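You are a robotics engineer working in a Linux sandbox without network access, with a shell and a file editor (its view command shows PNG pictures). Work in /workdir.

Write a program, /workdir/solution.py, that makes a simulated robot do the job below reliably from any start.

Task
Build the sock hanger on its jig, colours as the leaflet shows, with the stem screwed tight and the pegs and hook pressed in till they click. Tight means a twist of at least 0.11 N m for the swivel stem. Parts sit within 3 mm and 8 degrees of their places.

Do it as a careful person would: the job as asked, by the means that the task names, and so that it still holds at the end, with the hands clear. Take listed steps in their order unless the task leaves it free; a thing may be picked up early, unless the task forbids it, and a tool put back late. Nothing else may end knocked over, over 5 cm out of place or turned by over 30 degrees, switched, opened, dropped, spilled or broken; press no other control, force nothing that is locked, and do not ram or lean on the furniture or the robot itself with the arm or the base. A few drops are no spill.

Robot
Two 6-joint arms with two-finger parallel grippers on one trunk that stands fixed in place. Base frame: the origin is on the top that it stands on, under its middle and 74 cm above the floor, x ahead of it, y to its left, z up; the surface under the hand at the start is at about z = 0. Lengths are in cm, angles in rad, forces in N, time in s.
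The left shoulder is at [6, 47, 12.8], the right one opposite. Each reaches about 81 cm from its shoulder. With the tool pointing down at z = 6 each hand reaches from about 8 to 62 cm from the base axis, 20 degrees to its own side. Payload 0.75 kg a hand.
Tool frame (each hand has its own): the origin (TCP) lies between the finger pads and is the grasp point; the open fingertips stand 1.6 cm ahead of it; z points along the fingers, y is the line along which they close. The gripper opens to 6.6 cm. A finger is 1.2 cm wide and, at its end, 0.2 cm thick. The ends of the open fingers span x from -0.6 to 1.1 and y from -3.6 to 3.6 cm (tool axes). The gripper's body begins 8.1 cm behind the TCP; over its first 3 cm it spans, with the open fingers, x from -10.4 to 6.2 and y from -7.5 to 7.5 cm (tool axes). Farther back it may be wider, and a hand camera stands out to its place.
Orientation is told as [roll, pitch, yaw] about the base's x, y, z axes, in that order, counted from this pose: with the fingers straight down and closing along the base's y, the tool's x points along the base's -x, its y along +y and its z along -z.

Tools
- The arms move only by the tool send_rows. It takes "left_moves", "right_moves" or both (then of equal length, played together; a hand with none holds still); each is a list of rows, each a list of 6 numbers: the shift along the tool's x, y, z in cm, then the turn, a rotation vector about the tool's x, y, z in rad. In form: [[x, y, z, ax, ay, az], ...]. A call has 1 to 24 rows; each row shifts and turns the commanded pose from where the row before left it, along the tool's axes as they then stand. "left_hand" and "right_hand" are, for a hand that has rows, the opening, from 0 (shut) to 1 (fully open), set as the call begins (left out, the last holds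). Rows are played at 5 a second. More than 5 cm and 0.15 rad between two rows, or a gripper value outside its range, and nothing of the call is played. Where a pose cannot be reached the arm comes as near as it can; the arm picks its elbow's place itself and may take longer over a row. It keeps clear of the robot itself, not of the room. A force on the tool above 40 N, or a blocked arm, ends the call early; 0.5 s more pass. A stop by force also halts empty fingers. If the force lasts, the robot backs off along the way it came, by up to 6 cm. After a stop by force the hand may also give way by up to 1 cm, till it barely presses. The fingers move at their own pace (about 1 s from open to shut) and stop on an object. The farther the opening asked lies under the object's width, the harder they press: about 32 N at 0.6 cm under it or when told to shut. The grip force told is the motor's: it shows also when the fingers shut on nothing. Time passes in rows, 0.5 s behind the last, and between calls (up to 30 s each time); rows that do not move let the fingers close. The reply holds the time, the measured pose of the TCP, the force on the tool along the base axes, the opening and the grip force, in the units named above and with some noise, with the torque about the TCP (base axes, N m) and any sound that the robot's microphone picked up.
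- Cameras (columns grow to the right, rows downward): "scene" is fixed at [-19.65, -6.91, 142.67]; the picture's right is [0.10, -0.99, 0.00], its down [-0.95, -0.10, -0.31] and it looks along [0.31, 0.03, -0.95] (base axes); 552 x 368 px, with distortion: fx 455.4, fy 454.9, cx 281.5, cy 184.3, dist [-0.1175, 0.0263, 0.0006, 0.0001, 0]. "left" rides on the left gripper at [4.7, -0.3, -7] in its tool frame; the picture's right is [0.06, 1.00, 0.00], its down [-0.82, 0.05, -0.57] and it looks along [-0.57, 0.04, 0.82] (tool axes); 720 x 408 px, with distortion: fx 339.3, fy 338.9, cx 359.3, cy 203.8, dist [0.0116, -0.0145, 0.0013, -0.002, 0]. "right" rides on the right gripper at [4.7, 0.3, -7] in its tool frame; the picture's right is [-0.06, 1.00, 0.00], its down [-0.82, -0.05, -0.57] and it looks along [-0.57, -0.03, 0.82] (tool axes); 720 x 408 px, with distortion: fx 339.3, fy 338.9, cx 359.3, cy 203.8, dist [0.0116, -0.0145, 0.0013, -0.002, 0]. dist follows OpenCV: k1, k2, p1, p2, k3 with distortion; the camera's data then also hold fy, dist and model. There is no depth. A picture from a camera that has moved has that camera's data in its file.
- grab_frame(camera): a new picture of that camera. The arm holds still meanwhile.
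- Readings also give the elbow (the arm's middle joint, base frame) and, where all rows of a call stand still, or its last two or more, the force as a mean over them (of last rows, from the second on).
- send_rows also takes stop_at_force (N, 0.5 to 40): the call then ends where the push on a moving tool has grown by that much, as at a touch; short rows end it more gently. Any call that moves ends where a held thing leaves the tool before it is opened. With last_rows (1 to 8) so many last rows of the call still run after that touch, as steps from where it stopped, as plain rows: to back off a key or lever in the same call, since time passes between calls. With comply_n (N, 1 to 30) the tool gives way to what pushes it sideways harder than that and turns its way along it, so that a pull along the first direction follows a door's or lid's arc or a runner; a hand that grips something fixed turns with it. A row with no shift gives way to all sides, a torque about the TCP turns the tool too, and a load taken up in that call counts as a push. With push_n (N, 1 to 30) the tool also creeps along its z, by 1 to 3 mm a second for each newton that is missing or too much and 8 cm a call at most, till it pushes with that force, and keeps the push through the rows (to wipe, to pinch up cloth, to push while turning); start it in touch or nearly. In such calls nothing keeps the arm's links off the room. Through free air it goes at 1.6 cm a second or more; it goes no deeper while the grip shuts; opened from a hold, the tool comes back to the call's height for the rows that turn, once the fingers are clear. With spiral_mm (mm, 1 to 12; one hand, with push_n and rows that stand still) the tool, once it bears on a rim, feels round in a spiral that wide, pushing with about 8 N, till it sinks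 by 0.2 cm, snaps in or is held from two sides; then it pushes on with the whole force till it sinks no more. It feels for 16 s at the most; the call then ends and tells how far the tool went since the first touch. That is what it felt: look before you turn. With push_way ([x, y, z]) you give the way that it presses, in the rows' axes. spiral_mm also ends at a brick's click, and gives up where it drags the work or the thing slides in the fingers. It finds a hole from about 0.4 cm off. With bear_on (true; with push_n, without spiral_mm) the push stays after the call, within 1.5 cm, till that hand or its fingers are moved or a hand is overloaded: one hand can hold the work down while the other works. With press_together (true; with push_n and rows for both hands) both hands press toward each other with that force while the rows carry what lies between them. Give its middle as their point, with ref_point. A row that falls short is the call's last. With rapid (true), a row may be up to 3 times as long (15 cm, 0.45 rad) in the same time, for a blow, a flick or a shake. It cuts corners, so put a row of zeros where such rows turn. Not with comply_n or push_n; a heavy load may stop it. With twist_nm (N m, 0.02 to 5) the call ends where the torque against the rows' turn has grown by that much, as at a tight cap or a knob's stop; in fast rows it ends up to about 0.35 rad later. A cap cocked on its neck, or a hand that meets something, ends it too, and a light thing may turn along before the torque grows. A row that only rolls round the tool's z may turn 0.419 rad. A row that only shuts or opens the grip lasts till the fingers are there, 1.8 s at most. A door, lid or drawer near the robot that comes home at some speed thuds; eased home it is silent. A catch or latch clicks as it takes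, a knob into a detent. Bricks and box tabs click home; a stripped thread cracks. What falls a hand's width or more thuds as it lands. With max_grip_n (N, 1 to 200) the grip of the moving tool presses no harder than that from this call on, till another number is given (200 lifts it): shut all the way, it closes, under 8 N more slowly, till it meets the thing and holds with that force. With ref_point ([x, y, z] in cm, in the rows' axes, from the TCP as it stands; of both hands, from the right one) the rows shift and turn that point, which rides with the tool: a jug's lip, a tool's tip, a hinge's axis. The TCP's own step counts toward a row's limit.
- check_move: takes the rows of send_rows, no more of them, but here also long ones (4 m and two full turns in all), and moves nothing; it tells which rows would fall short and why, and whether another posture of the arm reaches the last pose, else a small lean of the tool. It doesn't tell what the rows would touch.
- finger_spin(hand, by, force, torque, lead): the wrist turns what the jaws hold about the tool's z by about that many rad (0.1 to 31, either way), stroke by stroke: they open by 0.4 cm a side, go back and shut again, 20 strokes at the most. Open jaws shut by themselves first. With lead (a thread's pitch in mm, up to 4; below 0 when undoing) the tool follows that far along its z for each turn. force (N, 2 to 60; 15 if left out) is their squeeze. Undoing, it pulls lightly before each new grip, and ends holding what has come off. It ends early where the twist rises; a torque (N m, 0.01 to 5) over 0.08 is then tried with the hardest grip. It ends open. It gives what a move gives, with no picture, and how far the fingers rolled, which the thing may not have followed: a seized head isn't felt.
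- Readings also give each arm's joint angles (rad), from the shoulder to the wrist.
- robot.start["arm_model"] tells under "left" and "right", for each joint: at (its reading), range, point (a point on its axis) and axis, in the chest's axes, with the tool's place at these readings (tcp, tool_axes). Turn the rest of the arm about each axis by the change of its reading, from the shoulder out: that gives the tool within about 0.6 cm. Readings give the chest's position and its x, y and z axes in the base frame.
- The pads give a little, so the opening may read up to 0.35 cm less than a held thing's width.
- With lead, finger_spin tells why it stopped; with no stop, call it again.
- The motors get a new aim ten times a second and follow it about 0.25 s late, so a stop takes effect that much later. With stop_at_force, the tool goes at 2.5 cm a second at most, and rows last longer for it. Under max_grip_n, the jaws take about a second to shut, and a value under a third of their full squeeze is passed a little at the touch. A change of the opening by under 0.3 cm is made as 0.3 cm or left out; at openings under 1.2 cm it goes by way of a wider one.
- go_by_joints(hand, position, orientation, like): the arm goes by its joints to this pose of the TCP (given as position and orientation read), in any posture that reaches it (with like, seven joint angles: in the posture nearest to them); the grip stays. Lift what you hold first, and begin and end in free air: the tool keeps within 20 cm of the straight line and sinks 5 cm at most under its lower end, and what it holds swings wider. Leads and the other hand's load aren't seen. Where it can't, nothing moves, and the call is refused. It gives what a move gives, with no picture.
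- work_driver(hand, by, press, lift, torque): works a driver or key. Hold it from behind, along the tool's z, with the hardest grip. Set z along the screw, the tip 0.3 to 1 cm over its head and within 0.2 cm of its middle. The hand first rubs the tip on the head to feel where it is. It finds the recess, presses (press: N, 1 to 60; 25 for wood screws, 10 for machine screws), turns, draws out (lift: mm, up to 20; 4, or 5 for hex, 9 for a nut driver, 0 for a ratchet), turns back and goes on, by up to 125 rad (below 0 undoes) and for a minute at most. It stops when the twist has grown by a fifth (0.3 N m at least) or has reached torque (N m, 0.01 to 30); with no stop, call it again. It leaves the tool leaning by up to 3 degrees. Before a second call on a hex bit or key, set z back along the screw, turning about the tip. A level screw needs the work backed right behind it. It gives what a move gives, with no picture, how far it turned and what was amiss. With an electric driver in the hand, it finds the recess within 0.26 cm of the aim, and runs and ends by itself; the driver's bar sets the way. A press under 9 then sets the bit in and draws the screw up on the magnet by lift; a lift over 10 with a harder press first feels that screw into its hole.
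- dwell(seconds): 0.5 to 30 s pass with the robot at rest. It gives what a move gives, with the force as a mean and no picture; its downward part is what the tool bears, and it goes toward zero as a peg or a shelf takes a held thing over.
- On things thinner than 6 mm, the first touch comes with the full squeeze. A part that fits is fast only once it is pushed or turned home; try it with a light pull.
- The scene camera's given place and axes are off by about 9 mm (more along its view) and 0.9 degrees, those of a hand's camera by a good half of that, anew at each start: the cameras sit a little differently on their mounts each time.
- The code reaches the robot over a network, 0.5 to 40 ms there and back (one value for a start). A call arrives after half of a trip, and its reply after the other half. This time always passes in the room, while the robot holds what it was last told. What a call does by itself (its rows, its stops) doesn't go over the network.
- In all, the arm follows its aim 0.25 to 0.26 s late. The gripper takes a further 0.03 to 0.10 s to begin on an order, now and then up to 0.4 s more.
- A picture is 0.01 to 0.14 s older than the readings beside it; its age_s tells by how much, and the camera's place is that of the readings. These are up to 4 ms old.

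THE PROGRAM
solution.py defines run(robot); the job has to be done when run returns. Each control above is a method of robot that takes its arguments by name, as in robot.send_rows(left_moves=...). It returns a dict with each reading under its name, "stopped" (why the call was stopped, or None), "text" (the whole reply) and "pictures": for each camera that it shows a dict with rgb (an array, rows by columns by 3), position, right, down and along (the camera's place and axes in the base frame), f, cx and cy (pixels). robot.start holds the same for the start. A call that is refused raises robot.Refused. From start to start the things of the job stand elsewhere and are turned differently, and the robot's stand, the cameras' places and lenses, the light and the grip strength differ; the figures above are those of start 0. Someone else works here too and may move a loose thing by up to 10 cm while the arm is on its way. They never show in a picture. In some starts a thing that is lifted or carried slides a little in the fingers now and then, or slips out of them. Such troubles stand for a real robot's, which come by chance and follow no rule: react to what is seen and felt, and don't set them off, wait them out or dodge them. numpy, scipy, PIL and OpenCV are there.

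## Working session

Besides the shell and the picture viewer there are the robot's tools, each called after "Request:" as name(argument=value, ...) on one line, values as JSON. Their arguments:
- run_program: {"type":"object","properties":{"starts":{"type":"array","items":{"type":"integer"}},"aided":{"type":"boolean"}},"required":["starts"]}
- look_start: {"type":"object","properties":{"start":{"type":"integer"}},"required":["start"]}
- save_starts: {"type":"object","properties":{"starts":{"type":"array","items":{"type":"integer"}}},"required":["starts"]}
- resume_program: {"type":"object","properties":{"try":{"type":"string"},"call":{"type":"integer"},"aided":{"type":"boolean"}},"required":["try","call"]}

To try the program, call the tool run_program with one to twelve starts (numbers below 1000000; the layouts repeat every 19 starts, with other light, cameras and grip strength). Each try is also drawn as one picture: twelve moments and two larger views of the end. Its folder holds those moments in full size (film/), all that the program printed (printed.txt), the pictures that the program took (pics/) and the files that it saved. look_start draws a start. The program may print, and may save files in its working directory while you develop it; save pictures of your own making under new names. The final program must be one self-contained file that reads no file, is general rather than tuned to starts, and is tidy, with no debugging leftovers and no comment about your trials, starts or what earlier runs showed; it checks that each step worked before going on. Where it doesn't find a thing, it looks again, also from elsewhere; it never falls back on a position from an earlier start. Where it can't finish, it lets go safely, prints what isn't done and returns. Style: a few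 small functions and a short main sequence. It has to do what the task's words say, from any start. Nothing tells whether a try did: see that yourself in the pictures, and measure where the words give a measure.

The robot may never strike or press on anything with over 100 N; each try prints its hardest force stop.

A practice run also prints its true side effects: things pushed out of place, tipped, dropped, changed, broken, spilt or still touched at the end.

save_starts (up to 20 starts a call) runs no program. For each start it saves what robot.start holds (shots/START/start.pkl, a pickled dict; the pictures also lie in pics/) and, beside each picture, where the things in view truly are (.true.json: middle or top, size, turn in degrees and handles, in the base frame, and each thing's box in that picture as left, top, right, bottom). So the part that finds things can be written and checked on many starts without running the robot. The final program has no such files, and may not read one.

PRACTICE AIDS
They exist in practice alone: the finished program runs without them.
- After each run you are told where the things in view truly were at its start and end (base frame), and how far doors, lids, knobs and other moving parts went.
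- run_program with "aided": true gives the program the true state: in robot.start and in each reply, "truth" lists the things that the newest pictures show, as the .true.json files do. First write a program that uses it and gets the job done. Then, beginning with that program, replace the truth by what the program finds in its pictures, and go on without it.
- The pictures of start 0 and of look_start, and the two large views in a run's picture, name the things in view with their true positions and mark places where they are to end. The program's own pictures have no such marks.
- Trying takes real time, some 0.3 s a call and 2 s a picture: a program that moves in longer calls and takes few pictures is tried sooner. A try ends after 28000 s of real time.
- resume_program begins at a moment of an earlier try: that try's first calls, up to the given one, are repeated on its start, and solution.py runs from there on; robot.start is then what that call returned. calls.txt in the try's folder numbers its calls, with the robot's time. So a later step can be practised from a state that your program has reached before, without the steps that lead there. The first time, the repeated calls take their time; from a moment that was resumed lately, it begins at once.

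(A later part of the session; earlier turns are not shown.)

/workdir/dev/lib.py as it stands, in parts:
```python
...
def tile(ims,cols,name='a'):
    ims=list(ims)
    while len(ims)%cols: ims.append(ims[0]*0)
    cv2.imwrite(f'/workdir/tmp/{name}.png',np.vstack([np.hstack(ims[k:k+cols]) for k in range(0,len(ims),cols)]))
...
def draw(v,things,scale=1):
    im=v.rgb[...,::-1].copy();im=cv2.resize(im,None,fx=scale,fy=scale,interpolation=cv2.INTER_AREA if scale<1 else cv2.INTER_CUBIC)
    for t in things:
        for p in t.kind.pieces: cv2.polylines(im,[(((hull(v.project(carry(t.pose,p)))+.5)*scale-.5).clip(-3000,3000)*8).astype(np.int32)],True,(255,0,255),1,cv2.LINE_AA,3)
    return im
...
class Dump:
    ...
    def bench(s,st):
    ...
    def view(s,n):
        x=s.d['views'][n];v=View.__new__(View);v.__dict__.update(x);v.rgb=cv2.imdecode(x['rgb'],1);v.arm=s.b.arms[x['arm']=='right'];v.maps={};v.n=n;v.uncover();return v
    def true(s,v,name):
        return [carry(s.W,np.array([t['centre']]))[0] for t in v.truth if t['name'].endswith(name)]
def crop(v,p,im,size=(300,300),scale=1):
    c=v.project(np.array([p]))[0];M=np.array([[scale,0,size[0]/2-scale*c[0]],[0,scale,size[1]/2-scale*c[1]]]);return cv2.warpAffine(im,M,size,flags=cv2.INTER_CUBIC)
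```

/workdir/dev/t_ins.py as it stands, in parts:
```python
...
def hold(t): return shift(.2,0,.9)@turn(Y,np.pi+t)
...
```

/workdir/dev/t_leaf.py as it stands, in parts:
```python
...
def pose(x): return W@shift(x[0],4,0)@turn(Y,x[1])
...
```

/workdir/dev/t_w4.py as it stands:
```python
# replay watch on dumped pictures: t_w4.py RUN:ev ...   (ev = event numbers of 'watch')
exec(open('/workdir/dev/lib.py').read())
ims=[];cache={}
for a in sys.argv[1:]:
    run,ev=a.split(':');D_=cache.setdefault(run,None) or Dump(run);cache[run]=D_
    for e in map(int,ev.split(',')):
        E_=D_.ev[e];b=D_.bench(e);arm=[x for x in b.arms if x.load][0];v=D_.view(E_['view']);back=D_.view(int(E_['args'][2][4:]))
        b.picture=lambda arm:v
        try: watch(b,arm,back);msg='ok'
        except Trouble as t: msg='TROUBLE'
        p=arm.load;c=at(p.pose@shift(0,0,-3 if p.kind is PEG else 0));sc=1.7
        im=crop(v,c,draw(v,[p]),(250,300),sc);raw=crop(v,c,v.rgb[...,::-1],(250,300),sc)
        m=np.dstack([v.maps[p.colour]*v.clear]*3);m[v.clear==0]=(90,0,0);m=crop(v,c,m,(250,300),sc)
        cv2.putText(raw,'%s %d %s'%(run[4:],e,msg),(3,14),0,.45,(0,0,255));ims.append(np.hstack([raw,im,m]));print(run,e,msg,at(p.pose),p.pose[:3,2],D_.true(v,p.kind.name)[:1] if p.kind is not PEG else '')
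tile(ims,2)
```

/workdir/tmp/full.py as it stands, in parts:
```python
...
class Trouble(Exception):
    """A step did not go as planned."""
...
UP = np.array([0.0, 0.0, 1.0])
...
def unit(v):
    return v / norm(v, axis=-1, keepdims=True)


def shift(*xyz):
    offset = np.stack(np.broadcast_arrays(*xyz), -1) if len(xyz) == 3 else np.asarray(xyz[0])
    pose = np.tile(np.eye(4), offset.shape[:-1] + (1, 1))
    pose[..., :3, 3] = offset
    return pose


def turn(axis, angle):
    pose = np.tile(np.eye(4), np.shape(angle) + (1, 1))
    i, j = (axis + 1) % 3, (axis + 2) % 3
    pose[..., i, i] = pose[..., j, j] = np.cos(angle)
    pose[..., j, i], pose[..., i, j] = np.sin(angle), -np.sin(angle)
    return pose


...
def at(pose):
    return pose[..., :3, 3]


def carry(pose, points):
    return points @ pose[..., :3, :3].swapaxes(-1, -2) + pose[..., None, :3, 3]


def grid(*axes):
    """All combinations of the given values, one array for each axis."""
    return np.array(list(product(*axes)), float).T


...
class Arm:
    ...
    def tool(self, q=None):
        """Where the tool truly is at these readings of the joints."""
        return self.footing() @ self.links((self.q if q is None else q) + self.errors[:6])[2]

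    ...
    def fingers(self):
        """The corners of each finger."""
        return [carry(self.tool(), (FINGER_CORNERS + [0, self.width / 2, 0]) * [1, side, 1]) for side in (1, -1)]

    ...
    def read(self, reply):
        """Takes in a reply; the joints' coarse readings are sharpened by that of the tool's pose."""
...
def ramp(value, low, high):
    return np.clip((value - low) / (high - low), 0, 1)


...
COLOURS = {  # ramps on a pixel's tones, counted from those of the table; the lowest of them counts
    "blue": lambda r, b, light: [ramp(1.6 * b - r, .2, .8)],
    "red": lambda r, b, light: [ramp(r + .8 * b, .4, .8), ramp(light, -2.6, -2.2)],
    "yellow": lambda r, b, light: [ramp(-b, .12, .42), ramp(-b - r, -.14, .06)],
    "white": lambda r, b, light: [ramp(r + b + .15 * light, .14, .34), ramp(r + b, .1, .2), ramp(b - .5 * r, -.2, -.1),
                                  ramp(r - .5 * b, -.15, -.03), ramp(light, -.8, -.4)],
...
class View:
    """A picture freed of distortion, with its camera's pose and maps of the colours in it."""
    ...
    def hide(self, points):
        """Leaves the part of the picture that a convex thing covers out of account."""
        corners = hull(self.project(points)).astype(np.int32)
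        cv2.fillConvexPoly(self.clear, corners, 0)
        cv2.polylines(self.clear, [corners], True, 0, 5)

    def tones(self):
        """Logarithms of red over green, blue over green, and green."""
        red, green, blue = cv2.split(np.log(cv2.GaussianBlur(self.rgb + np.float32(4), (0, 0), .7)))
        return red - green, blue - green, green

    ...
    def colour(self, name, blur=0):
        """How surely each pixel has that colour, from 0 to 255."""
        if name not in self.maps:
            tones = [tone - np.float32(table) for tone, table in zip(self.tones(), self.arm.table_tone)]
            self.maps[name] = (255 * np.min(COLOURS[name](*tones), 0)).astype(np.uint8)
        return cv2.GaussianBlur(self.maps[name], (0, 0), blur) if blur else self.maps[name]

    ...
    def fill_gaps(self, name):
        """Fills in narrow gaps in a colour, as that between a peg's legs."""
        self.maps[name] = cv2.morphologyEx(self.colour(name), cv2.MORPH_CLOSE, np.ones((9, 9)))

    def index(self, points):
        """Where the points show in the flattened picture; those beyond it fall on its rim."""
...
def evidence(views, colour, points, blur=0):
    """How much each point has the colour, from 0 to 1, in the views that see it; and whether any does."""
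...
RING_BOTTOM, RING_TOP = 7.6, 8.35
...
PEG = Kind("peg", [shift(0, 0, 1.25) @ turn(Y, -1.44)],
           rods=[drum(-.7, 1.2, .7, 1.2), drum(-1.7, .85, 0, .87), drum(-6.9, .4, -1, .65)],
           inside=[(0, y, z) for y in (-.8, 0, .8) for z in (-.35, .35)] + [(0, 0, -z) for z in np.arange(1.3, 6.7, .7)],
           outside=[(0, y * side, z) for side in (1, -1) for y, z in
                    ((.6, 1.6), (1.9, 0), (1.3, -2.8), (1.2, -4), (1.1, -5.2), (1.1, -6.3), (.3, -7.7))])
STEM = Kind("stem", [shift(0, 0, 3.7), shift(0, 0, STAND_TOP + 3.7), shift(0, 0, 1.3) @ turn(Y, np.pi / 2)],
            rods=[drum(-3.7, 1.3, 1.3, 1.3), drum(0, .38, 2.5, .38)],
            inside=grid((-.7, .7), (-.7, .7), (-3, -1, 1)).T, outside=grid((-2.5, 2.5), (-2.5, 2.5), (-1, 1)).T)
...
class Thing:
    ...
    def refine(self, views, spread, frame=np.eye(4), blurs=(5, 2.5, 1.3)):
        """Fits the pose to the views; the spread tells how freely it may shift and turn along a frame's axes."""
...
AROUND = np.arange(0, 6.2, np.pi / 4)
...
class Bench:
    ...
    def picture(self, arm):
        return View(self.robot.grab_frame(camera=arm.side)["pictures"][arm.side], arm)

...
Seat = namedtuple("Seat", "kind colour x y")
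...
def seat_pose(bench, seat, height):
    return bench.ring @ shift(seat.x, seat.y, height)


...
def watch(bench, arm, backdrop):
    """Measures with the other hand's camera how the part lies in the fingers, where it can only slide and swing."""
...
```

View /workdir/tmp/a.png

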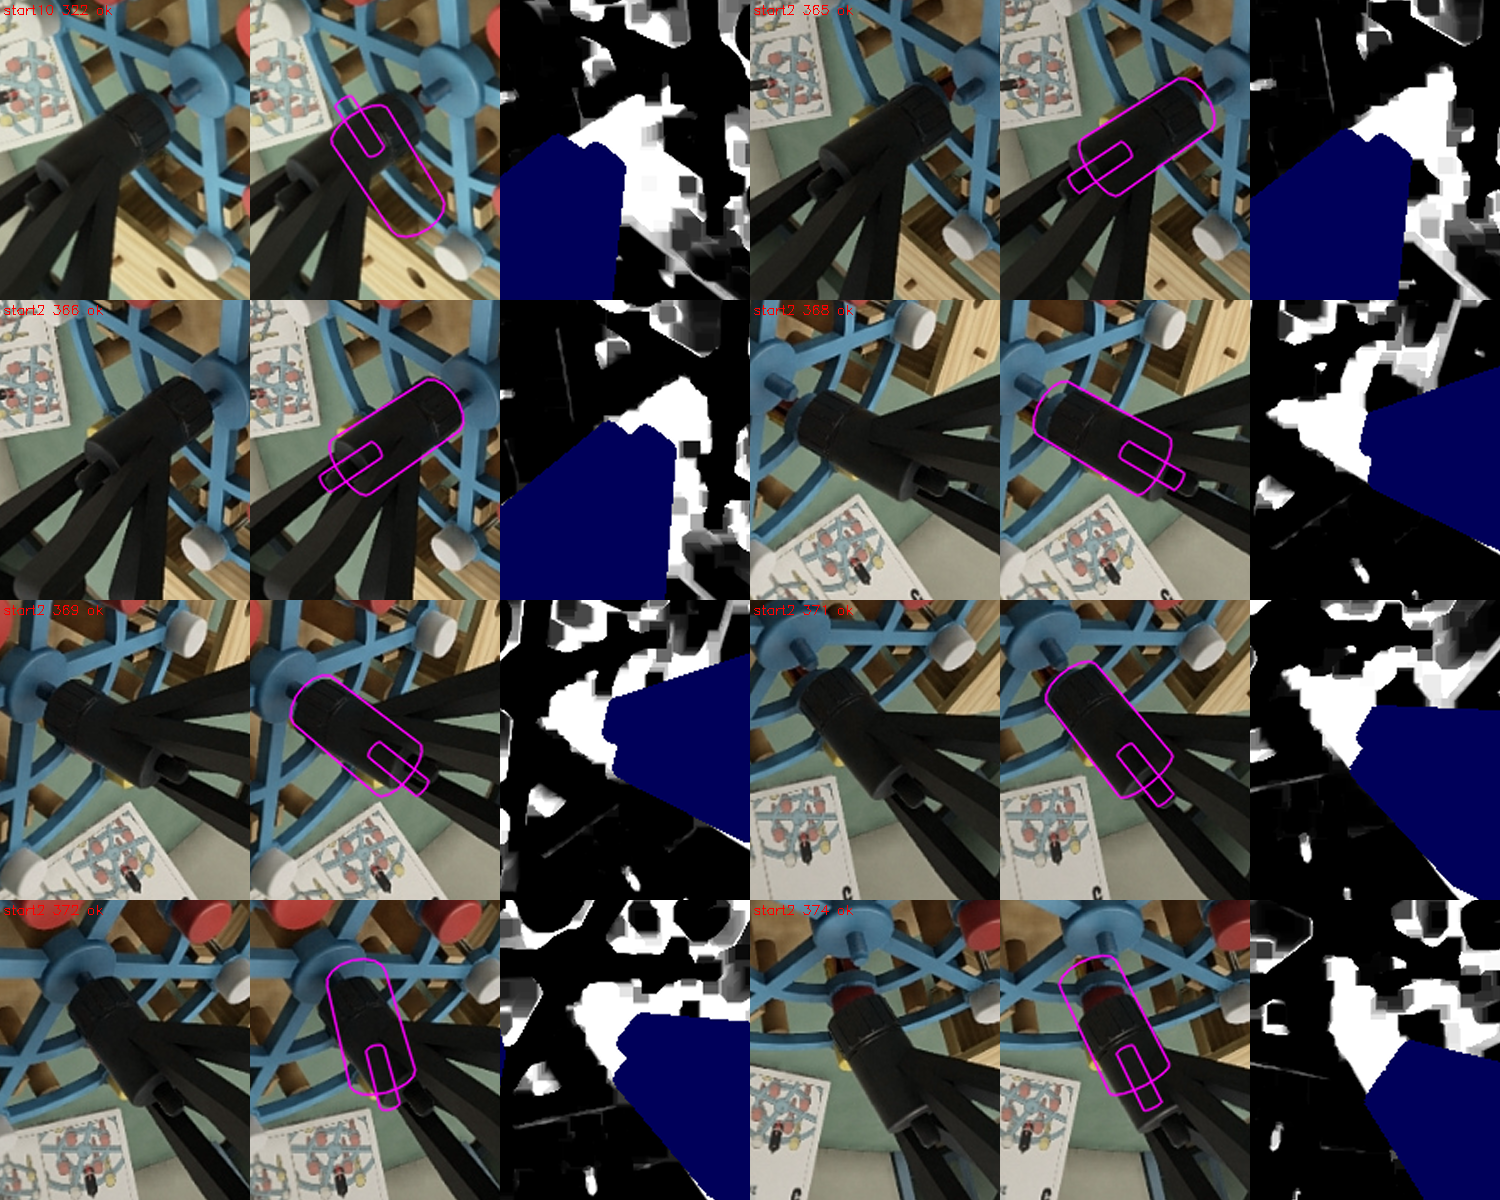

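```bash
cd /workdir && cat > /tmp/t.py <<'EOF'
exec(open('/workdir/dev/lib.py').read())
for run,evs in (('032_start10',[322]),('032_start2',[365,366,368,369,372,374])):
    D_=Dump(run)
    for e in evs:
        v=D_.view(D_.ev[e]['view']);c=D_.true(v,'stem')[0]
        T=np.dstack([t-a for t,a in zip(v.tones(),v.arm.table_tone)]).reshape(-1,3)
        idx=v.index(c+np.random.uniform([-.7,-.7,-2.8],[.7,.7,-1],(300,3)));s=T[idx]
        print(run,e,'stem r',np.percentile(s[:,0],[3,50,97]),'b',np.percentile(s[:,1],[3,50,97]),'r-b',np.percentile(s[:,0]-s[:,1],[3,50,97]),'l',np.percentile(s[:,2],[3,50,97]),v.arm.table_tone)
# survey views
for run in ('032_start10','032_start2','032_start5','032_start6'):
    D_=Dump(run);S=[]
    for n in range(22,40):
        v=D_.view(n)
        for c in D_.true(v,'stem'):
            T=np.dstack([t-a for t,a in zip(v.tones(),v.arm.table_tone)]).reshape(-1,3)
            idx=v.index(c+np.random.uniform([-.7,-.7,-2.5],[.7,.7,1.5],(300,3)));idx=idx[v.clear.ravel()[idx]>0];S.append(T[idx])
    s=np.vstack(S);print(run,'survey r',np.percentile(s[:,0],[3,50,97]),'b',np.percentile(s[:,1],[3,50,97]),'r-b',np.percentile(s[:,0]-s[:,1],[3,50,97]),'l',np.percentile(s[:,2],[3,50,97]))
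EOF
OMP_NUM_THREADS=1 python /tmp/t.py
for r in 5 2 6; do echo == $r; grep -E "^ *(> watch|< watch|!! watch|!! set_in|> leave|> set_in)" runs/032_start$r/log.txt | sed 's/  */ /g' | awk '/> set_in/{if(n>2)print buf; buf=$0; n=0; next} /> watch/{n++; buf=buf"\n  ev"$NF; next} {buf=buf" "$0} END{if(n>2)print buf}' | sed 's/< watch//; s/hold.*TRUE-EST/T-E/; s/cpu [0-9.]*//' | cut -c1-150 | head -64; done
```

```text
032_start10 322 stem r [0.01 0.15 0.2 ] b [0.02 0.06 0.18] r-b [-0.16  0.08  0.17] l [-1.64 -1.49 -0.97] [-0.17 -0.19  4.99]
032_start2 365 stem r [0.05 0.12 0.23] b [-0.02  0.09  0.18] r-b [-0.11  0.04  0.23] l [-1.97 -1.7  -1.49] [-0.17 -0.18  4.75]
032_start2 366 stem r [0.05 0.15 0.25] b [0.01 0.1  0.21] r-b [-0.16  0.05  0.21] l [-1.74 -1.54 -1.23] [-0.17 -0.18  4.75]
032_start2 368 stem r [0.1  0.15 0.25] b [0.01 0.1  0.18] r-b [-0.08  0.05  0.19] l [-1.67 -1.52 -1.19] [-0.17 -0.18  4.75]
032_start2 369 stem r [0.05 0.13 0.23] b [0.09 0.12 0.18] r-b [-0.12  0.03  0.11] l [-1.72 -1.55 -1.27] [-0.17 -0.18  4.75]
032_start2 372 stem r [0.05 0.13 0.22] b [0.09 0.14 0.21] r-b [-0.15  0.01  0.1 ] l [-1.79 -1.63 -1.48] [-0.17 -0.18  4.75]
032_start2 374 stem r [0.02 0.12 0.19] b [0.04 0.11 0.19] r-b [-0.14  0.01  0.09] l [-1.59 -1.44 -0.63] [-0.17 -0.18  4.75]
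032_start10 survey r [0.12 0.25 0.32] b [-0.19 -0.06  0.13] r-b [0.01 0.32 0.51] l [-1.31 -0.93 -0.5 ]
032_start2 survey r [0.12 0.24 0.34] b [-0.24 -0.07  0.13] r-b [-0.01  0.32  0.57] l [-1.51 -1.09 -0.5 ]
032_start5 survey r [0.12 0.24 0.34] b [-0.16 -0.02  0.16] r-b [-0.03  0.27  0.48] l [-1.25 -1.   -0.41]
032_start6 survey r [0.12 0.22 0.32] b [-0.14 -0.    0.14] r-b [0.   0.23 0.45] l [-1.33 -1.02 -0.41]
== 5
 > set_in left white peg(11.5,0.0) call 428 ev 91
  ev93   white peg@[47.06 -4.45 16.96][0.01 0.06 1. ] T-E [-0. -0.15 -0.27] tilt 0/3 
  ev94   white peg@[47.33 -5.45 13.17][-0. -0.23 0.97] T-E [ 0.01 -0.22 0.75] tilt 3/13 
  ev96   white peg@[47.22 -4.13 17.93][0.03 0.22 0.98] T-E [-0.08 -0.18 -0.31] tilt 10/13 
  ev97   white peg@[47.15 -5.21 13.96][-0.03 -0.1 0.99] T-E [-0.09 0.02 0.12] tilt 2/6   > leave left white peg(11.5,0.0) call 454 ev 98
 > set_in right white peg(0.0,11.5) call 493 ev 114
  ev116   white peg@[35.78 6.59 16.84][-0.04 -0.02 1. ] T-E [ 0.01 -0.15 0.15] tilt 2/2 
  ev117   white peg@[35.98 6.76 15.18][0.06 0. 1. ] T-E [-0.1 -0.16 -0.69] tilt 3/3 
  ev119   white peg@[35.87 6.64 15.19][ 0.01 -0. 1. ] T-E [-0.03 -0.16 0.61] tilt 2/1 
  ev120   white peg@[35.8 6.73 14.99][ 0.02 -0. 1. ] T-E [-0.15 -0.15 0.01] tilt 2/1 
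  ev122   white peg@[35.54 6.45 16.77][-0.07 -0.02 1. ] T-E [ 0.03 -0.12 0.13] tilt 2/4 
  ev123   white peg@[36.02 6.8 15.14][0.06 0.01 1. ] T-E [-0.12 -0.17 -0.74] tilt 3/4 
  ev125   white peg@[36.01 6.6 15.04][0.03 0.01 1. ] T-E [-0.11 -0.09 0.96] tilt 2/2 
  ev126   white peg@[35.89 6.69 15.1 ][ 0.01 -0. 1. ] T-E [-0.15 -0.11 0.1 ] tilt 3/1   !! set_in Trouble('the white peg does not go into its seat')
 > set_in left white peg(-0.0,-11.5) call 789 ev 187
  ev189   white peg@[ 35.95 -16.24 15.37][ 0.21 -0.18 0.96] T-E [ 0.17 -0.22 1.32] tilt 9/16 
  ev191   white peg@[ 35.88 -16.2 15.1 ][ 0.2 -0.11 0.97] T-E [ 0.5 -0.27 2.92] tilt 7/13 
  ev192   white peg@[ 35.79 -16.22 14.73][-0.21 0.11 0.97] T-E [-0.67 0.36 2.28] tilt 20/14 
  ev194   white peg@[ 35.03 -15.71 19.15][-0.13 0.11 0.99] T-E [ 0.06 -0.08 -0.09] tilt 6/10 
  ev195   white peg@[ 35.06 -15.73 14.57][-0.17 0.15 0.97] T-E [ 0.19 -0.23 -0.75] tilt 4/13 
  ev197   white peg@[ 36.5 -17.16 15.54][ 0.24 -0.28 0.93] T-E [ 0.01 -0.03 0.05] tilt 17/22   !! set_in Trouble('the white peg does not go into its s
 > set_in left yellow peg(8.1,8.1) call 934 ev 224
  ev226   yellow peg@[43.75 3.54 17. ][-0. 0.01 1. ] T-E [ 0.05 -0.09 -0.3 ] tilt 1/1 
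  ev227   yellow peg@[43.81 3.42 15.06][-0.01 0.01 1. ] T-E [ 0.09 -0.17 -0.96] tilt 0/1 
  ev229   yellow peg@[43.75 3.26 15.89][ 0.01 -0.01 1. ] T-E [ 0.09 -0.08 -0.19] tilt 1/1 
  ev230   yellow peg@[43.87 3.4 15.05][-0.01 0.02 1. ] T-E [ 0.02 -0.14 -0.95] tilt 0/1 
  ev232   yellow peg@[43.83 3.35 15.97][ 0.01 -0.01 1. ] T-E [ 0.01 -0.07 -0.27] tilt 1/1 
  ev233   yellow peg@[43.74 3.45 15.1 ][-0.01 0.02 1. ] T-E [ 0.05 -0.17 -1.2 ] tilt 0/1 
  ev235   yellow peg@[43.83 3.28 15.62][ 0.01 -0.03 1. ] T-E [ 0.02 -0.16 -0.12] tilt 2/2 
  ev236   yellow peg@[43.8 3.37 15.1 ][-0.01 0.03 1. ] T-E [ 0.08 -0.18 -1.1 ] tilt 0/2   !! set_in Trouble('the yellow peg does not go into its seat'
 > set_in left yellow peg(8.1,8.1) call 1057 ev 249
  ev251   yellow peg@[43.83 3.58 17.16][0. 0.01 1. ] T-E [-0.02 -0.14 -0.46] tilt 1/1 
  ev252   yellow peg@[43.9 3.34 14.88][-0. -0.01 1. ] T-E [ 0.01 -0.15 -1.08] tilt 0/0 
  ev254   yellow peg@[43.78 3.38 15.88][0. 0.01 1. ] T-E [ 0.04 -0.14 -0.38] tilt 1/0 
  ev255   yellow peg@[43.89 3.25 14.84][-0. -0.02 1. ] T-E [ 0.01 -0.1 -0.94] tilt 0/1 
  ev257   yellow peg@[43.78 3.42 16.11][0. 0.02 1. ] T-E [-0.05 -0.15 -0.41] tilt 1/1 
  ev258   yellow peg@[43.9 3.46 14.87][-0. 0.01 1. ] T-E [ 0.01 -0.13 -1.27] tilt 0/0 
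  ev260   yellow peg@[43.87 3.48 15.75][-0. -0.01 1. ] T-E [-0.06 -0.1 -0.25] tilt 1/1 
  ev261   yellow peg@[43.8 3.25 14.96][-0. -0.02 1. ] T-E [ 0. -0.09 -0.96] tilt 0/1   !! set_in Trouble('the yellow peg does not go into its seat')
 > set_in left yellow peg(8.1,8.1) call 1181 ev 274
  ev276   yellow peg@[43.71 3.79 16.79][-0. 0. 1.] T-E [ 0.09 -0.07 -0.29] tilt 1/0 
  ev277   yellow peg@[43.75 3.43 15.07][-0.01 0.03 1. ] T-E [ 0.03 -0.12 -1.17] tilt 1/2 
  ev279   yellow peg@[43.8 3.38 15.7 ][ 0.01 -0.03 1. ] T-E [ 0.05 -0.07 -0.2 ] tilt 2/2 
  ev280   yellow peg@[43.84 3.46 15.02][-0.01 0.02 1. ] T-E [ 0.04 -0.18 -0.92] tilt 1/1 
  ev282   yellow peg@[43.91 3.38 15.7 ][ 0.01 -0.02 1. ] T-E [ 0.05 -0.13 -0.2 ] tilt 1/1 
  ev283   yellow peg@[43.82 3.44 15.05][-0.01 0.02 1. ] T-E [ 0.05 -0.16 -0.95] tilt 1/1 
  ev285   yellow peg@[43.85 3.32 15.98][ 0.01 -0.02 1. ] T-E [ 0.08 -0.07 -0.28] tilt 1/1 
  ev286   yellow peg@[43.83 3.4 15.04][-0.01 0.02 1. ] T-E [ 0.07 -0.13 -1.04] tilt 0/1   !! set_in Trouble('the yellow peg does not go into its seat'
== 2
 > set_in left white peg(0.0,11.5) call 373 ev 105
  ev107   white peg@[36.66 16.62 15.84][ 0.01 -0.03 1. ] T-E [ 0.1 -0.11 0.86] tilt 0/2 
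  ev108   white peg@[36.47 16.3 15.01][-0.01 0.02 1. ] T-E [ 0.11 -0.14 0.08] tilt 1/2 
  ev110   white peg@[36.88 15.87 15.64][ 0.03 -0.09 0.99] T-E [-0.05 0.03 1.24] tilt 0/6 
  ev111   white peg@[36.35 17.01 14.74][-0.04 0.11 0.99] T-E [ 0.07 -0.18 0.44] tilt 5/7 
  ev113   white peg@[36.84 15.66 16.11][ 0.01 -0.1 0.99] T-E [0.02 0.02 0.98] tilt 1/6 
  ev114   white peg@[36.56 16.59 14.85][-0. 0.03 1. ] T-E [ 0.06 -0.12 0.25] tilt 4/1 
  ev116   white peg@[36.7 16.17 16.42][0. 0.02 1. ] T-E [ 0.03 -0.03 0.68] tilt 3/1 
  ev117   white peg@[36.53 16.46 14.92][-0.01 0.03 1. ] T-E [ 0.08 -0.18 -0.02] tilt 2/2   !! set_in Trouble('the white peg does not go into its seat'
 > set_in left white peg(-11.5,0.0) call 550 ev 150
  ev152   white peg@[25.05 4.71 15.18][-0.05 0.02 1. ] T-E [-0.06 0.12 1.62] tilt 1/3 
  ev153   white peg@[25.51 4.77 14.96][ 0.07 -0.02 1. ] T-E [-0.06 0.14 0.93] tilt 2/4 
  ev155   white peg@[24.7 4.89 16.91][-0.03 0.01 1. ] T-E [-0.05 0.13 0.79] tilt 2/2 
  ev156   white peg@[25.44 4.65 14.78][ 0.1 -0.04 0.99] T-E [-0.09 0.11 0.2 ] tilt 1/6   > leave left white peg(-11.5,0.0) call 578 ev 157
 > set_in left yellow peg(8.1,-8.1) call 1101 ev 291
  ev293   yellow peg@[44.73 -3.46 17.26][ 0.01 -0.02 1. ] T-E [ 0.07 0.03 -0.56] tilt 0/1 
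  ev294   yellow peg@[44.63 -3.37 14.98][-0. 0. 1.] T-E [ 0.04 -0.09 -1.38] tilt 1/0 
  ev296   yellow peg@[44.56 -3.2 15.3 ][-0.01 0.03 1. ] T-E [ 0.09 -0.09 0.1 ] tilt 0/2 
  ev297   yellow peg@[44.65 -3.72 15.15][ 0.02 -0.04 1. ] T-E [ 0.08 0.02 -0.86] tilt 1/3 
  ev299   yellow peg@[44.6 -3.03 15.3 ][-0.02 0.05 1. ] T-E [ 0.03 -0.08 0.29] tilt 1/3 
  ev300   yellow peg@[44.61 -3.56 15.04][ 0.01 -0.03 1. ] T-E [ 0.09 -0.02 -0.44] tilt 2/2 
  ev302   yellow peg@[44.72 -3.28 16.75][ 0.01 -0.02 1. ] T-E [ 0.07 0.04 -0.65] tilt 1/1 
  ev303   yellow peg@[44.54 -3.14 15.06][-0.01 0.04 1. ] T-E [ 0.1 -0.12 -1.56] tilt 1/2   !! set_in Trouble('the yellow peg does not go into its seat
 > set_in left yellow peg(8.1,-8.1) call 1235 ev 316
  ev318   yellow peg@[44.74 -3.17 16.84][ 0. -0.03 1. ] T-E [ 0.05 -0.09 -0.34] tilt 1/2 
  ev319   yellow peg@[44.73 -3.29 15.31][-0. 0.02 1. ] T-E [ 0.03 -0.11 -1.41] tilt 2/1 
  ev321   yellow peg@[44.37 -3.33 15.58][-0. -0.03 1. ] T-E [ 0.01 -0.02 -0.28] tilt 1/1 
  ev322   yellow peg@[44.66 -3.28 15.37][-0. 0.03 1. ] T-E [ 0.01 -0.09 -1.58] tilt 1/2 
  ev324   yellow peg@[44.56 -3.35 15.41][ 0.01 -0.02 1. ] T-E [ 0.04 -0.09 -0.31] tilt 1/1 
  ev325   yellow peg@[44.55 -3.48 15.23][0. 0.01 1. ] T-E [ 0.03 -0.07 -1.33] tilt 1/0 
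  ev327   yellow peg@[44.5 -3.3 15.61][ 0. -0.01 1. ] T-E [-0.02 0. -0.31] tilt 1/1 
  ev328   yellow peg@[44.59 -3.43 15.22][0. 0.01 1. ] T-E [-0.01 -0.12 -1.22] tilt 1/0   !! set_in Trouble('the yellow peg does not go into its seat')
 > set_in left black stem(0.0,0.0) call 1506 ev 363
  ev365   black stem@[36.58 4.75 14.82][ 0.01 -0.02 1. ] T-E [ 0.16 -0.18 0.48] tilt 1/2 
  ev366   black stem@[36.67 4.6 14.08][-0.01 0. 1. ] T-E [ 0.06 -0.01 -0.18] tilt 3/0 
  ev368   black stem@[36.77 4.7 14.68][-0.02 0.02 1. ] T-E [-0.05 0.1 0.72] tilt 2/1 
  ev369   black stem@[36.66 4.54 14.23][ 0.03 -0.05 1. ] T-E [-0.01 0.13 -0.23] tilt 1/3 
  ev371   black stem@[36.53 4.97 14.86][-0.03 0.05 1. ] T-E [-0.01 0.05 0.23] tilt 5/4 
  ev372   black stem@[36.72 4.59 12.84][ 0.15 -0.26 0.95] T-E [-0.09 0.04 0.83] tilt 1/18 
  ev374   black stem@[36.79 4.69 14.31][-0.11 0.19 0.98] T-E [-0.32 0.61 1.78] tilt 19/13 
  ev375   black stem@[36.39 4.95 14.42][-0.1 0.17 0.98] T-E [-0.01 0.15 0.86] tilt 7/12   !! set_in Trouble('the black stem does not go into its seat'
== 6
 > set_in left white peg(0.0,11.5) call 326 ev 89
  ev91   white peg@[31.06 11.57 15.74][ 0.02 -0.02 1. ] T-E [ 0.14 -0.11 0.96] tilt 3/2 
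  ev92   white peg@[31.32 11.41 14.89][ 0.01 -0. 1. ] T-E [0.05 0. 0.21] tilt 1/1 
  ev94   white peg@[31.05 11.52 15.83][ 0. -0.01 1. ] T-E [ 0.1 -0.12 0.97] tilt 1/1 
  ev95   white peg@[31.34 11.41 14.91][ 0.01 -0. 1. ] T-E [ 0.03 -0.09 0.39] tilt 1/0 
  ev97   white peg@[31.26 11.33 16.54][ 0.03 -0.02 1. ] T-E [-0.02 0.03 0.26] tilt 1/2 
  ev98   white peg@[31. 11.6 14.83][-0.04 0.03 1. ] T-E [ 0.02 0.01 -0.33] tilt 2/3 
  ev100   white peg@[31.4 11.51 15.69][ 0.04 -0.02 1. ] T-E [-0.04 -0.06 0.5 ] tilt 1/2 
  ev101   white peg@[31.08 11.53 14.84][-0.02 0.01 1. ] T-E [-0.02 0.03 -0.04] tilt 1/2   !! set_in Trouble('the white peg does not go into its seat')
 > set_in left white peg(0.0,11.5) call 446 ev 114
  ev116   white peg@[30.96 11.28 16.12][-0.04 -0. 1. ] T-E [ 0.06 -0.06 0.68] tilt 0/2 
  ev117   white peg@[31.27 11.54 14.81][-0.01 0. 1. ] T-E [ 0.05 -0.01 0.09] tilt 2/0 
  ev119   white peg@[31.18 11.48 16.32][0. 0.01 1. ] T-E [ 0.16 -0.04 0.68] tilt 2/0 
  ev120   white peg@[31.28 11.44 14.81][ 0. -0. 1.] T-E [ 0.07 -0.02 0.09] tilt 2/0 
  ev122   white peg@[31.3 11.36 16.57][0. 0.01 1. ] T-E [ 0.14 -0.02 0.43] tilt 2/0 
  ev123   white peg@[31.34 11.45 14.75][-0. 0. 1.] T-E [ 0.09 -0.03 -0.05] tilt 2/0   > leave left white peg(0.0,11.5) call 480 ev 124
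 > set_in right white peg(-0.0,-11.5) call 543 ev 148
  ev150   white peg@[ 31.07 -11.4 16.78][-0. -0.01 1. ] T-E [-0.06 0.01 0.52] tilt 2/0 
  ev151   white peg@[ 30.98 -11.41 15.02][-0.02 0.01 1. ] T-E [-0.01 -0.03 -0.22] tilt 2/1 
  ev153   white peg@[ 31.09 -11.45 16.52][ 0.02 -0.01 1. ] T-E [-0.02 -0.06 0.08] tilt 3/1 
  ev154   white peg@[ 30.95 -11.47 14.92][-0.02 0.02 1. ] T-E [ 0.01 -0.05 -0.62] tilt 2/2 
  ev156   white peg@[ 31.05 -11.34 16.58][ 0.02 -0.01 1. ] T-E [ 0.02 0.03 -0.18] tilt 3/1 
  ev157   white peg@[ 30.94 -11.48 14.15][-0.03 0.02 1. ] T-E [-0.03 -0.04 -0.16] tilt 2/2   > leave right white peg(-0.0,-11.5) call 579 ev 158
```

```bash
cd /workdir && OMP_NUM_THREADS=1 python dev/t_w4.py 032_start5:116,117,119,226,227,189 032_start2:107,108,293,294 >/dev/null
```

```text
(no output)
```

View /workdir/tmp/a.png

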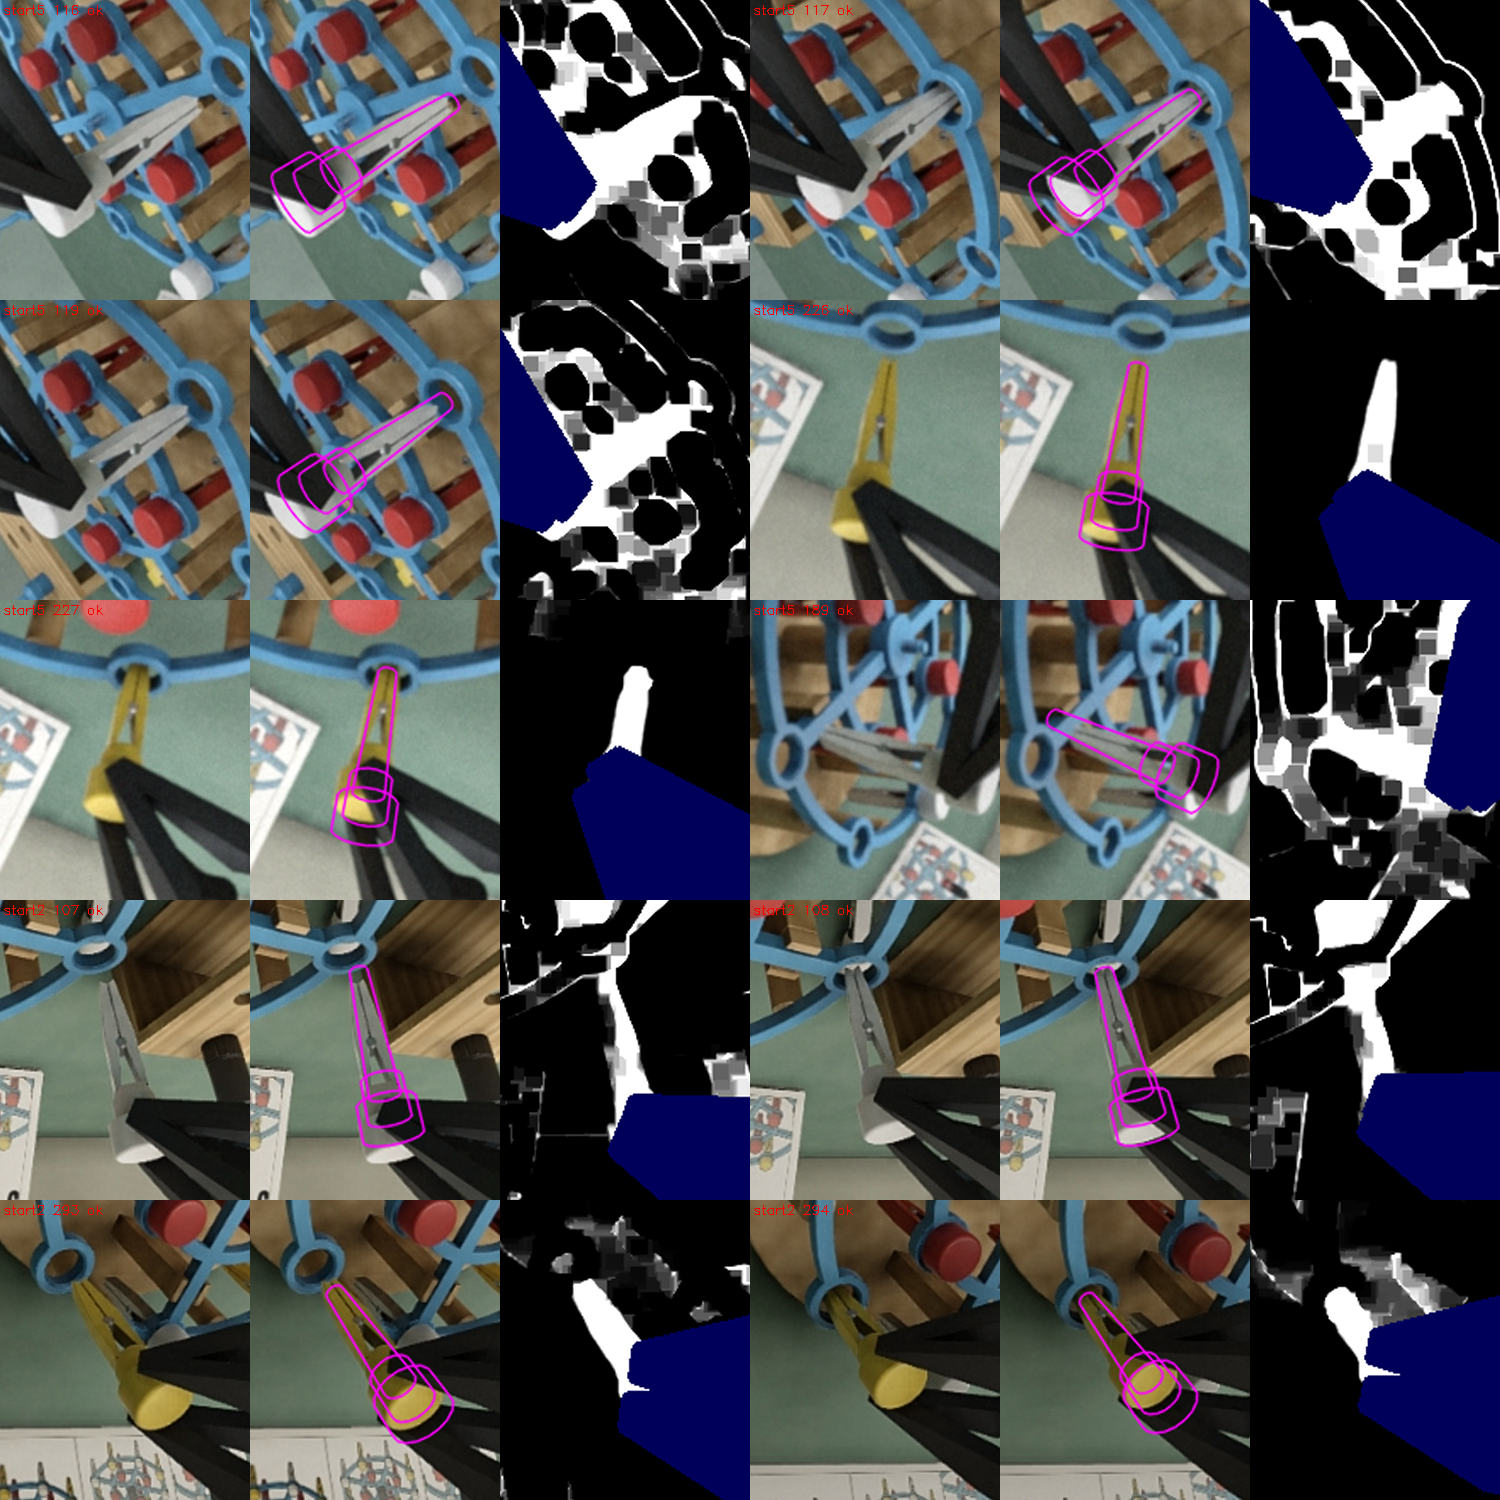

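```bash
cd /workdir && cat > dev/t_w5.py <<'EOF'
# statistics of watch over dumped runs: t_w5.py RUN...   (first looks use the dumped hold; later looks the replayed one)
exec(open('/workdir/dev/lib.py').read())
import os
if os.environ.get('P'): exec(open(os.environ['P']).read())
MID={'peg':-3.1,'stem':-.6,'hook':3.2};R=[];ims=[]
for run in sys.argv[1:]:
    D_=Dump(run);prev=None
    for e,E_ in enumerate(D_.ev):
        if E_['name']=='set_in': nom=None;seat=E_['args'][2]
        if E_['name']!='watch': continue
        b=D_.bench(e);arm=[x for x in b.arms if x.load][0];v=D_.view(E_['view']);back=D_.view(int(E_['args'][2][4:]));p=arm.load
        second=D_.ev[e-1]['name']=='watch'
        if nom is None: nom=arm.hold.copy();fresh=True
        elif not (second and fresh): fresh=False;arm.hold=prev if second else nom
        else: arm.hold=prev
        if os.environ.get('C') and p.colour not in os.environ['C']: prev=arm.hold;continue
        x,y=map(float,seat[seat.index('(')+1:-1].split(','));S_=Seat(p.kind,p.colour,x,y)
        b.picture=lambda arm:v;c0=at(arm.tool()@arm.hold@shift(0,0,MID[p.kind.name]))
        try: watch(b,arm,*([S_] if watch.__code__.co_argcount>3 else []),back);ok=1
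        except Trouble as t: ok=0
        prev=arm.hold
        c=at(p.pose@shift(0,0,MID[p.kind.name]));T=[t for t in v.truth if t['name'].endswith(p.kind.name)]
        if not T: continue
        t=min(T,key=lambda t:norm(carry(D_.W,np.array([t['centre']]))[0]-c));tc=carry(D_.W,np.array([t['centre']]))[0]
        if norm(tc-c)>5: print('no truth',run,e);continue
        d=tc-c;tx=unit(np.cross(arm.tool()[:3,1],UP));tilt=np.degrees(np.arccos(p.pose[2,2].clip(-1,1)))
        R.append((p.colour,second,fresh,ok,d@tx,d@arm.tool()[:3,1],d[2],tilt-t['tilt'],(tc-c0)@tx,(tc-c0)[2],run,e))
        if not ok or abs(d@tx)>.25 or abs(d[2])>float(os.environ.get('Z',.45)) or abs(tilt-t['tilt'])>5:
            c=at(p.pose@shift(0,0,-3 if p.kind is PEG else 0));sc=1.5
            im=crop(v,c,draw(v,[p]),(250,250),sc);m=np.dstack([v.maps[p.colour]*v.clear]*3);m[v.clear==0]=(90,0,0);m=crop(v,c,m,(250,250),sc)
            cv2.putText(im,'%s %d ok%d x%.1f z%.1f t%d/%.0f'%(run[9:],e,ok,d@tx,d[2],t['tilt'],tilt),(3,14),0,.45,(0,0,255));ims.append(np.hstack([im,m]))
for col in ('red','yellow','white','black','blue'):
    for second in (0,1):
        A_=np.array([r[3:10] for r in R if r[0]==col and r[1]==second],float)
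        if len(A_): print('%-7s %d n%3d fail %d mean'%(col,second,len(A_),(A_[:,0]==0).sum()),A_[:,1:5].mean(0),'sd',A_[:,1:5].std(0),'max',np.abs(A_[:,1:5]).max(0))
A_=np.array([r[8:10] for r in R if r[2] and not r[1]]);print('true - planned hold at first look (x,z): pct',np.percentile(A_,[0,5,25,50,75,95,100],axis=0).T)
print(len(ims),'odd');ims and tile(ims[:15],3)
EOF
OMP_NUM_THREADS=1 python dev/t_w5.py 032_start5 032_start10 032_start2 032_start6
```

```text
red     0 n 16 fail 0 mean [ 0.03  0.02 -0.12  0.14] sd [0.06 0.05 0.12 0.55] max [0.13 0.1  0.37 1.09]
red     1 n 16 fail 0 mean [ 0.02  0.02 -0.26 -0.04] sd [0.07 0.06 0.2  0.84] max [0.13 0.13 0.75 1.63]
yellow  0 n 38 fail 0 mean [ 0.06  0.02 -0.21  0.07] sd [0.07 0.05 0.22 0.72] max [0.2  0.13 0.65 2.41]
yellow  1 n 38 fail 0 mean [ 0.09  0.02 -0.79  0.4 ] sd [0.07 0.05 0.45 0.83] max [0.24 0.15 1.59 1.89]
white   0 n 38 fail 0 mean [ 0.05 -0.02  0.49  1.15] sd [0.11 0.07 0.6  3.03] max [ 0.46  0.16  1.85 13.65]
white   1 n 36 fail 0 mean [-0.02 -0.02  0.25  1.16] sd [0.16 0.07 0.74 3.07] max [0.61 0.15 2.47 9.8 ]
black   0 n  5 fail 0 mean [ 0.12  0.03  0.87 15.5 ] sd [ 0.53  0.01  0.42 32.61] max [ 1.12  0.05  1.62 80.72]
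black   1 n  4 fail 0 mean [-0.1   0.03  0.38  4.7 ] sd [0.09 0.05 0.41 4.52] max [ 0.22  0.06  0.96 10.56]
true - planned hold at first look (x,z): pct [[-0.56 -0.29 -0.08 -0.01  0.08  0.23  0.93]
 [-0.37 -0.17 -0.04  0.04  0.14  0.31  0.74]]
76 odd
```

```bash
cd /workdir && cat > tmp/p1.py <<'EOF'
COLOURS["grey"]=lambda r, b, light: [ramp(np.abs(r - b), .4, .25), ramp(light, -1.1, -.8)]
COLOURS["jet"]=lambda r, b, light: [ramp(np.abs(r - b), .45, .3), ramp(light, -.6, -1)]
def keep_new(self, name, backdrop):
    now, before = (np.log(cv2.GaussianBlur(view.rgb + np.float32(15), (0, 0), 1)) for view in (self, backdrop))
    change = (128 + 100 * (now - before)).clip(0, 255).astype(np.uint8)
    change = cv2.absdiff(change, cv2.medianBlur(change, 81)).max(-1)
    m = (self.colour({"white":"grey","black":"jet"}.get(name,name)) * ramp(change, 7., 20.)).astype(np.uint8)
    self.maps[name] = cv2.morphologyEx(m, cv2.MORPH_OPEN, np.ones((3, 3)))
View.keep_new=keep_new
def watch(bench, arm, seat, backdrop):
    part, tool, view = arm.load, arm.tool(), bench.picture(backdrop.arm)
    view.keep_new(part.colour, backdrop)
    view.fill_gaps(part.colour)
    for points in sorted(arm.fingers(), key=lambda points: norm(points.mean(0) - at(view.pose)))[:1 + (part.kind is STEM)]:
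        view.hide(points)
    if part.kind is PEG:
        view.hide(at(seat_pose(bench, seat, np.array([[6.5], [RING_TOP]])) @ turn(Z, AROUND) @ shift(1.4, 0, 0)).reshape(-1, 3))
    x, z, swing = grid(*[np.arange(-1.2, 1.3, .15)] * 2, np.arange(-1.2, 1.25, .05))
    poses = tool @ shift(at(arm.hold)) @ shift(x, 0, z) @ turn(Y, swing) @ shift(-at(arm.hold)) @ arm.hold
    shade, seen = evidence([view], part.colour, carry(poses, part.kind.body))
    part.pose = poses[np.argmax((shade - .5 * seen).mean(1) - .04 * np.hypot(x, z) - .03 * np.abs(swing))]
    part.refine([view], (.3, 0, .3, 0, .1, 0), tool, (2.5, 1.3))
    shade, seen = evidence([view], part.colour, carry(part.pose, part.kind.body))
    if shade.sum() < .55 * seen.sum() or seen.mean() < .1:
        raise Trouble("the %s is not seen in the fingers" % part)
    arm.hold = inv(tool) @ part.pose
EOF
P=tmp/p1.py OMP_NUM_THREADS=1 python dev/t_w5.py 032_start5 032_start10 032_start2 032_start6
```

```text
red     0 n 16 fail 0 mean [0.03 0.02 0.01 0.17] sd [0.06 0.05 0.13 0.51] max [0.12 0.1  0.28 1.12]
red     1 n 16 fail 0 mean [0.02 0.02 0.07 0.52] sd [0.07 0.06 0.12 0.98] max [0.12 0.13 0.29 2.87]
yellow  0 n 38 fail 0 mean [0.08 0.02 0.07 0.16] sd [0.07 0.05 0.11 0.83] max [0.19 0.13 0.37 2.19]
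yellow  1 n 38 fail 0 mean [0.05 0.02 0.06 1.38] sd [0.07 0.05 0.11 1.25] max [0.22 0.15 0.46 3.36]
white   0 n 38 fail 0 mean [ 0.05 -0.02  0.04  0.17] sd [0.07 0.07 0.3  1.31] max [0.19 0.16 1.23 3.33]
white   1 n 36 fail 0 mean [ 0.01 -0.02 -0.04  0.08] sd [0.08 0.07 0.38 1.98] max [0.23 0.15 1.65 8.65]
black   0 n  5 fail 0 mean [0.06 0.03 0.04 1.82] sd [0.05 0.01 0.06 0.25] max [0.13 0.05 0.12 2.26]
black   1 n  4 fail 0 mean [ 0.05  0.03 -0.03  1.18] sd [0.02 0.05 0.05 0.44] max [0.08 0.06 0.08 1.64]
true - planned hold at first look (x,z): pct [[-0.56 -0.29 -0.08 -0.01  0.08  0.23  0.93]
 [-0.37 -0.17 -0.04  0.04  0.14  0.31  0.74]]
11 odd
```

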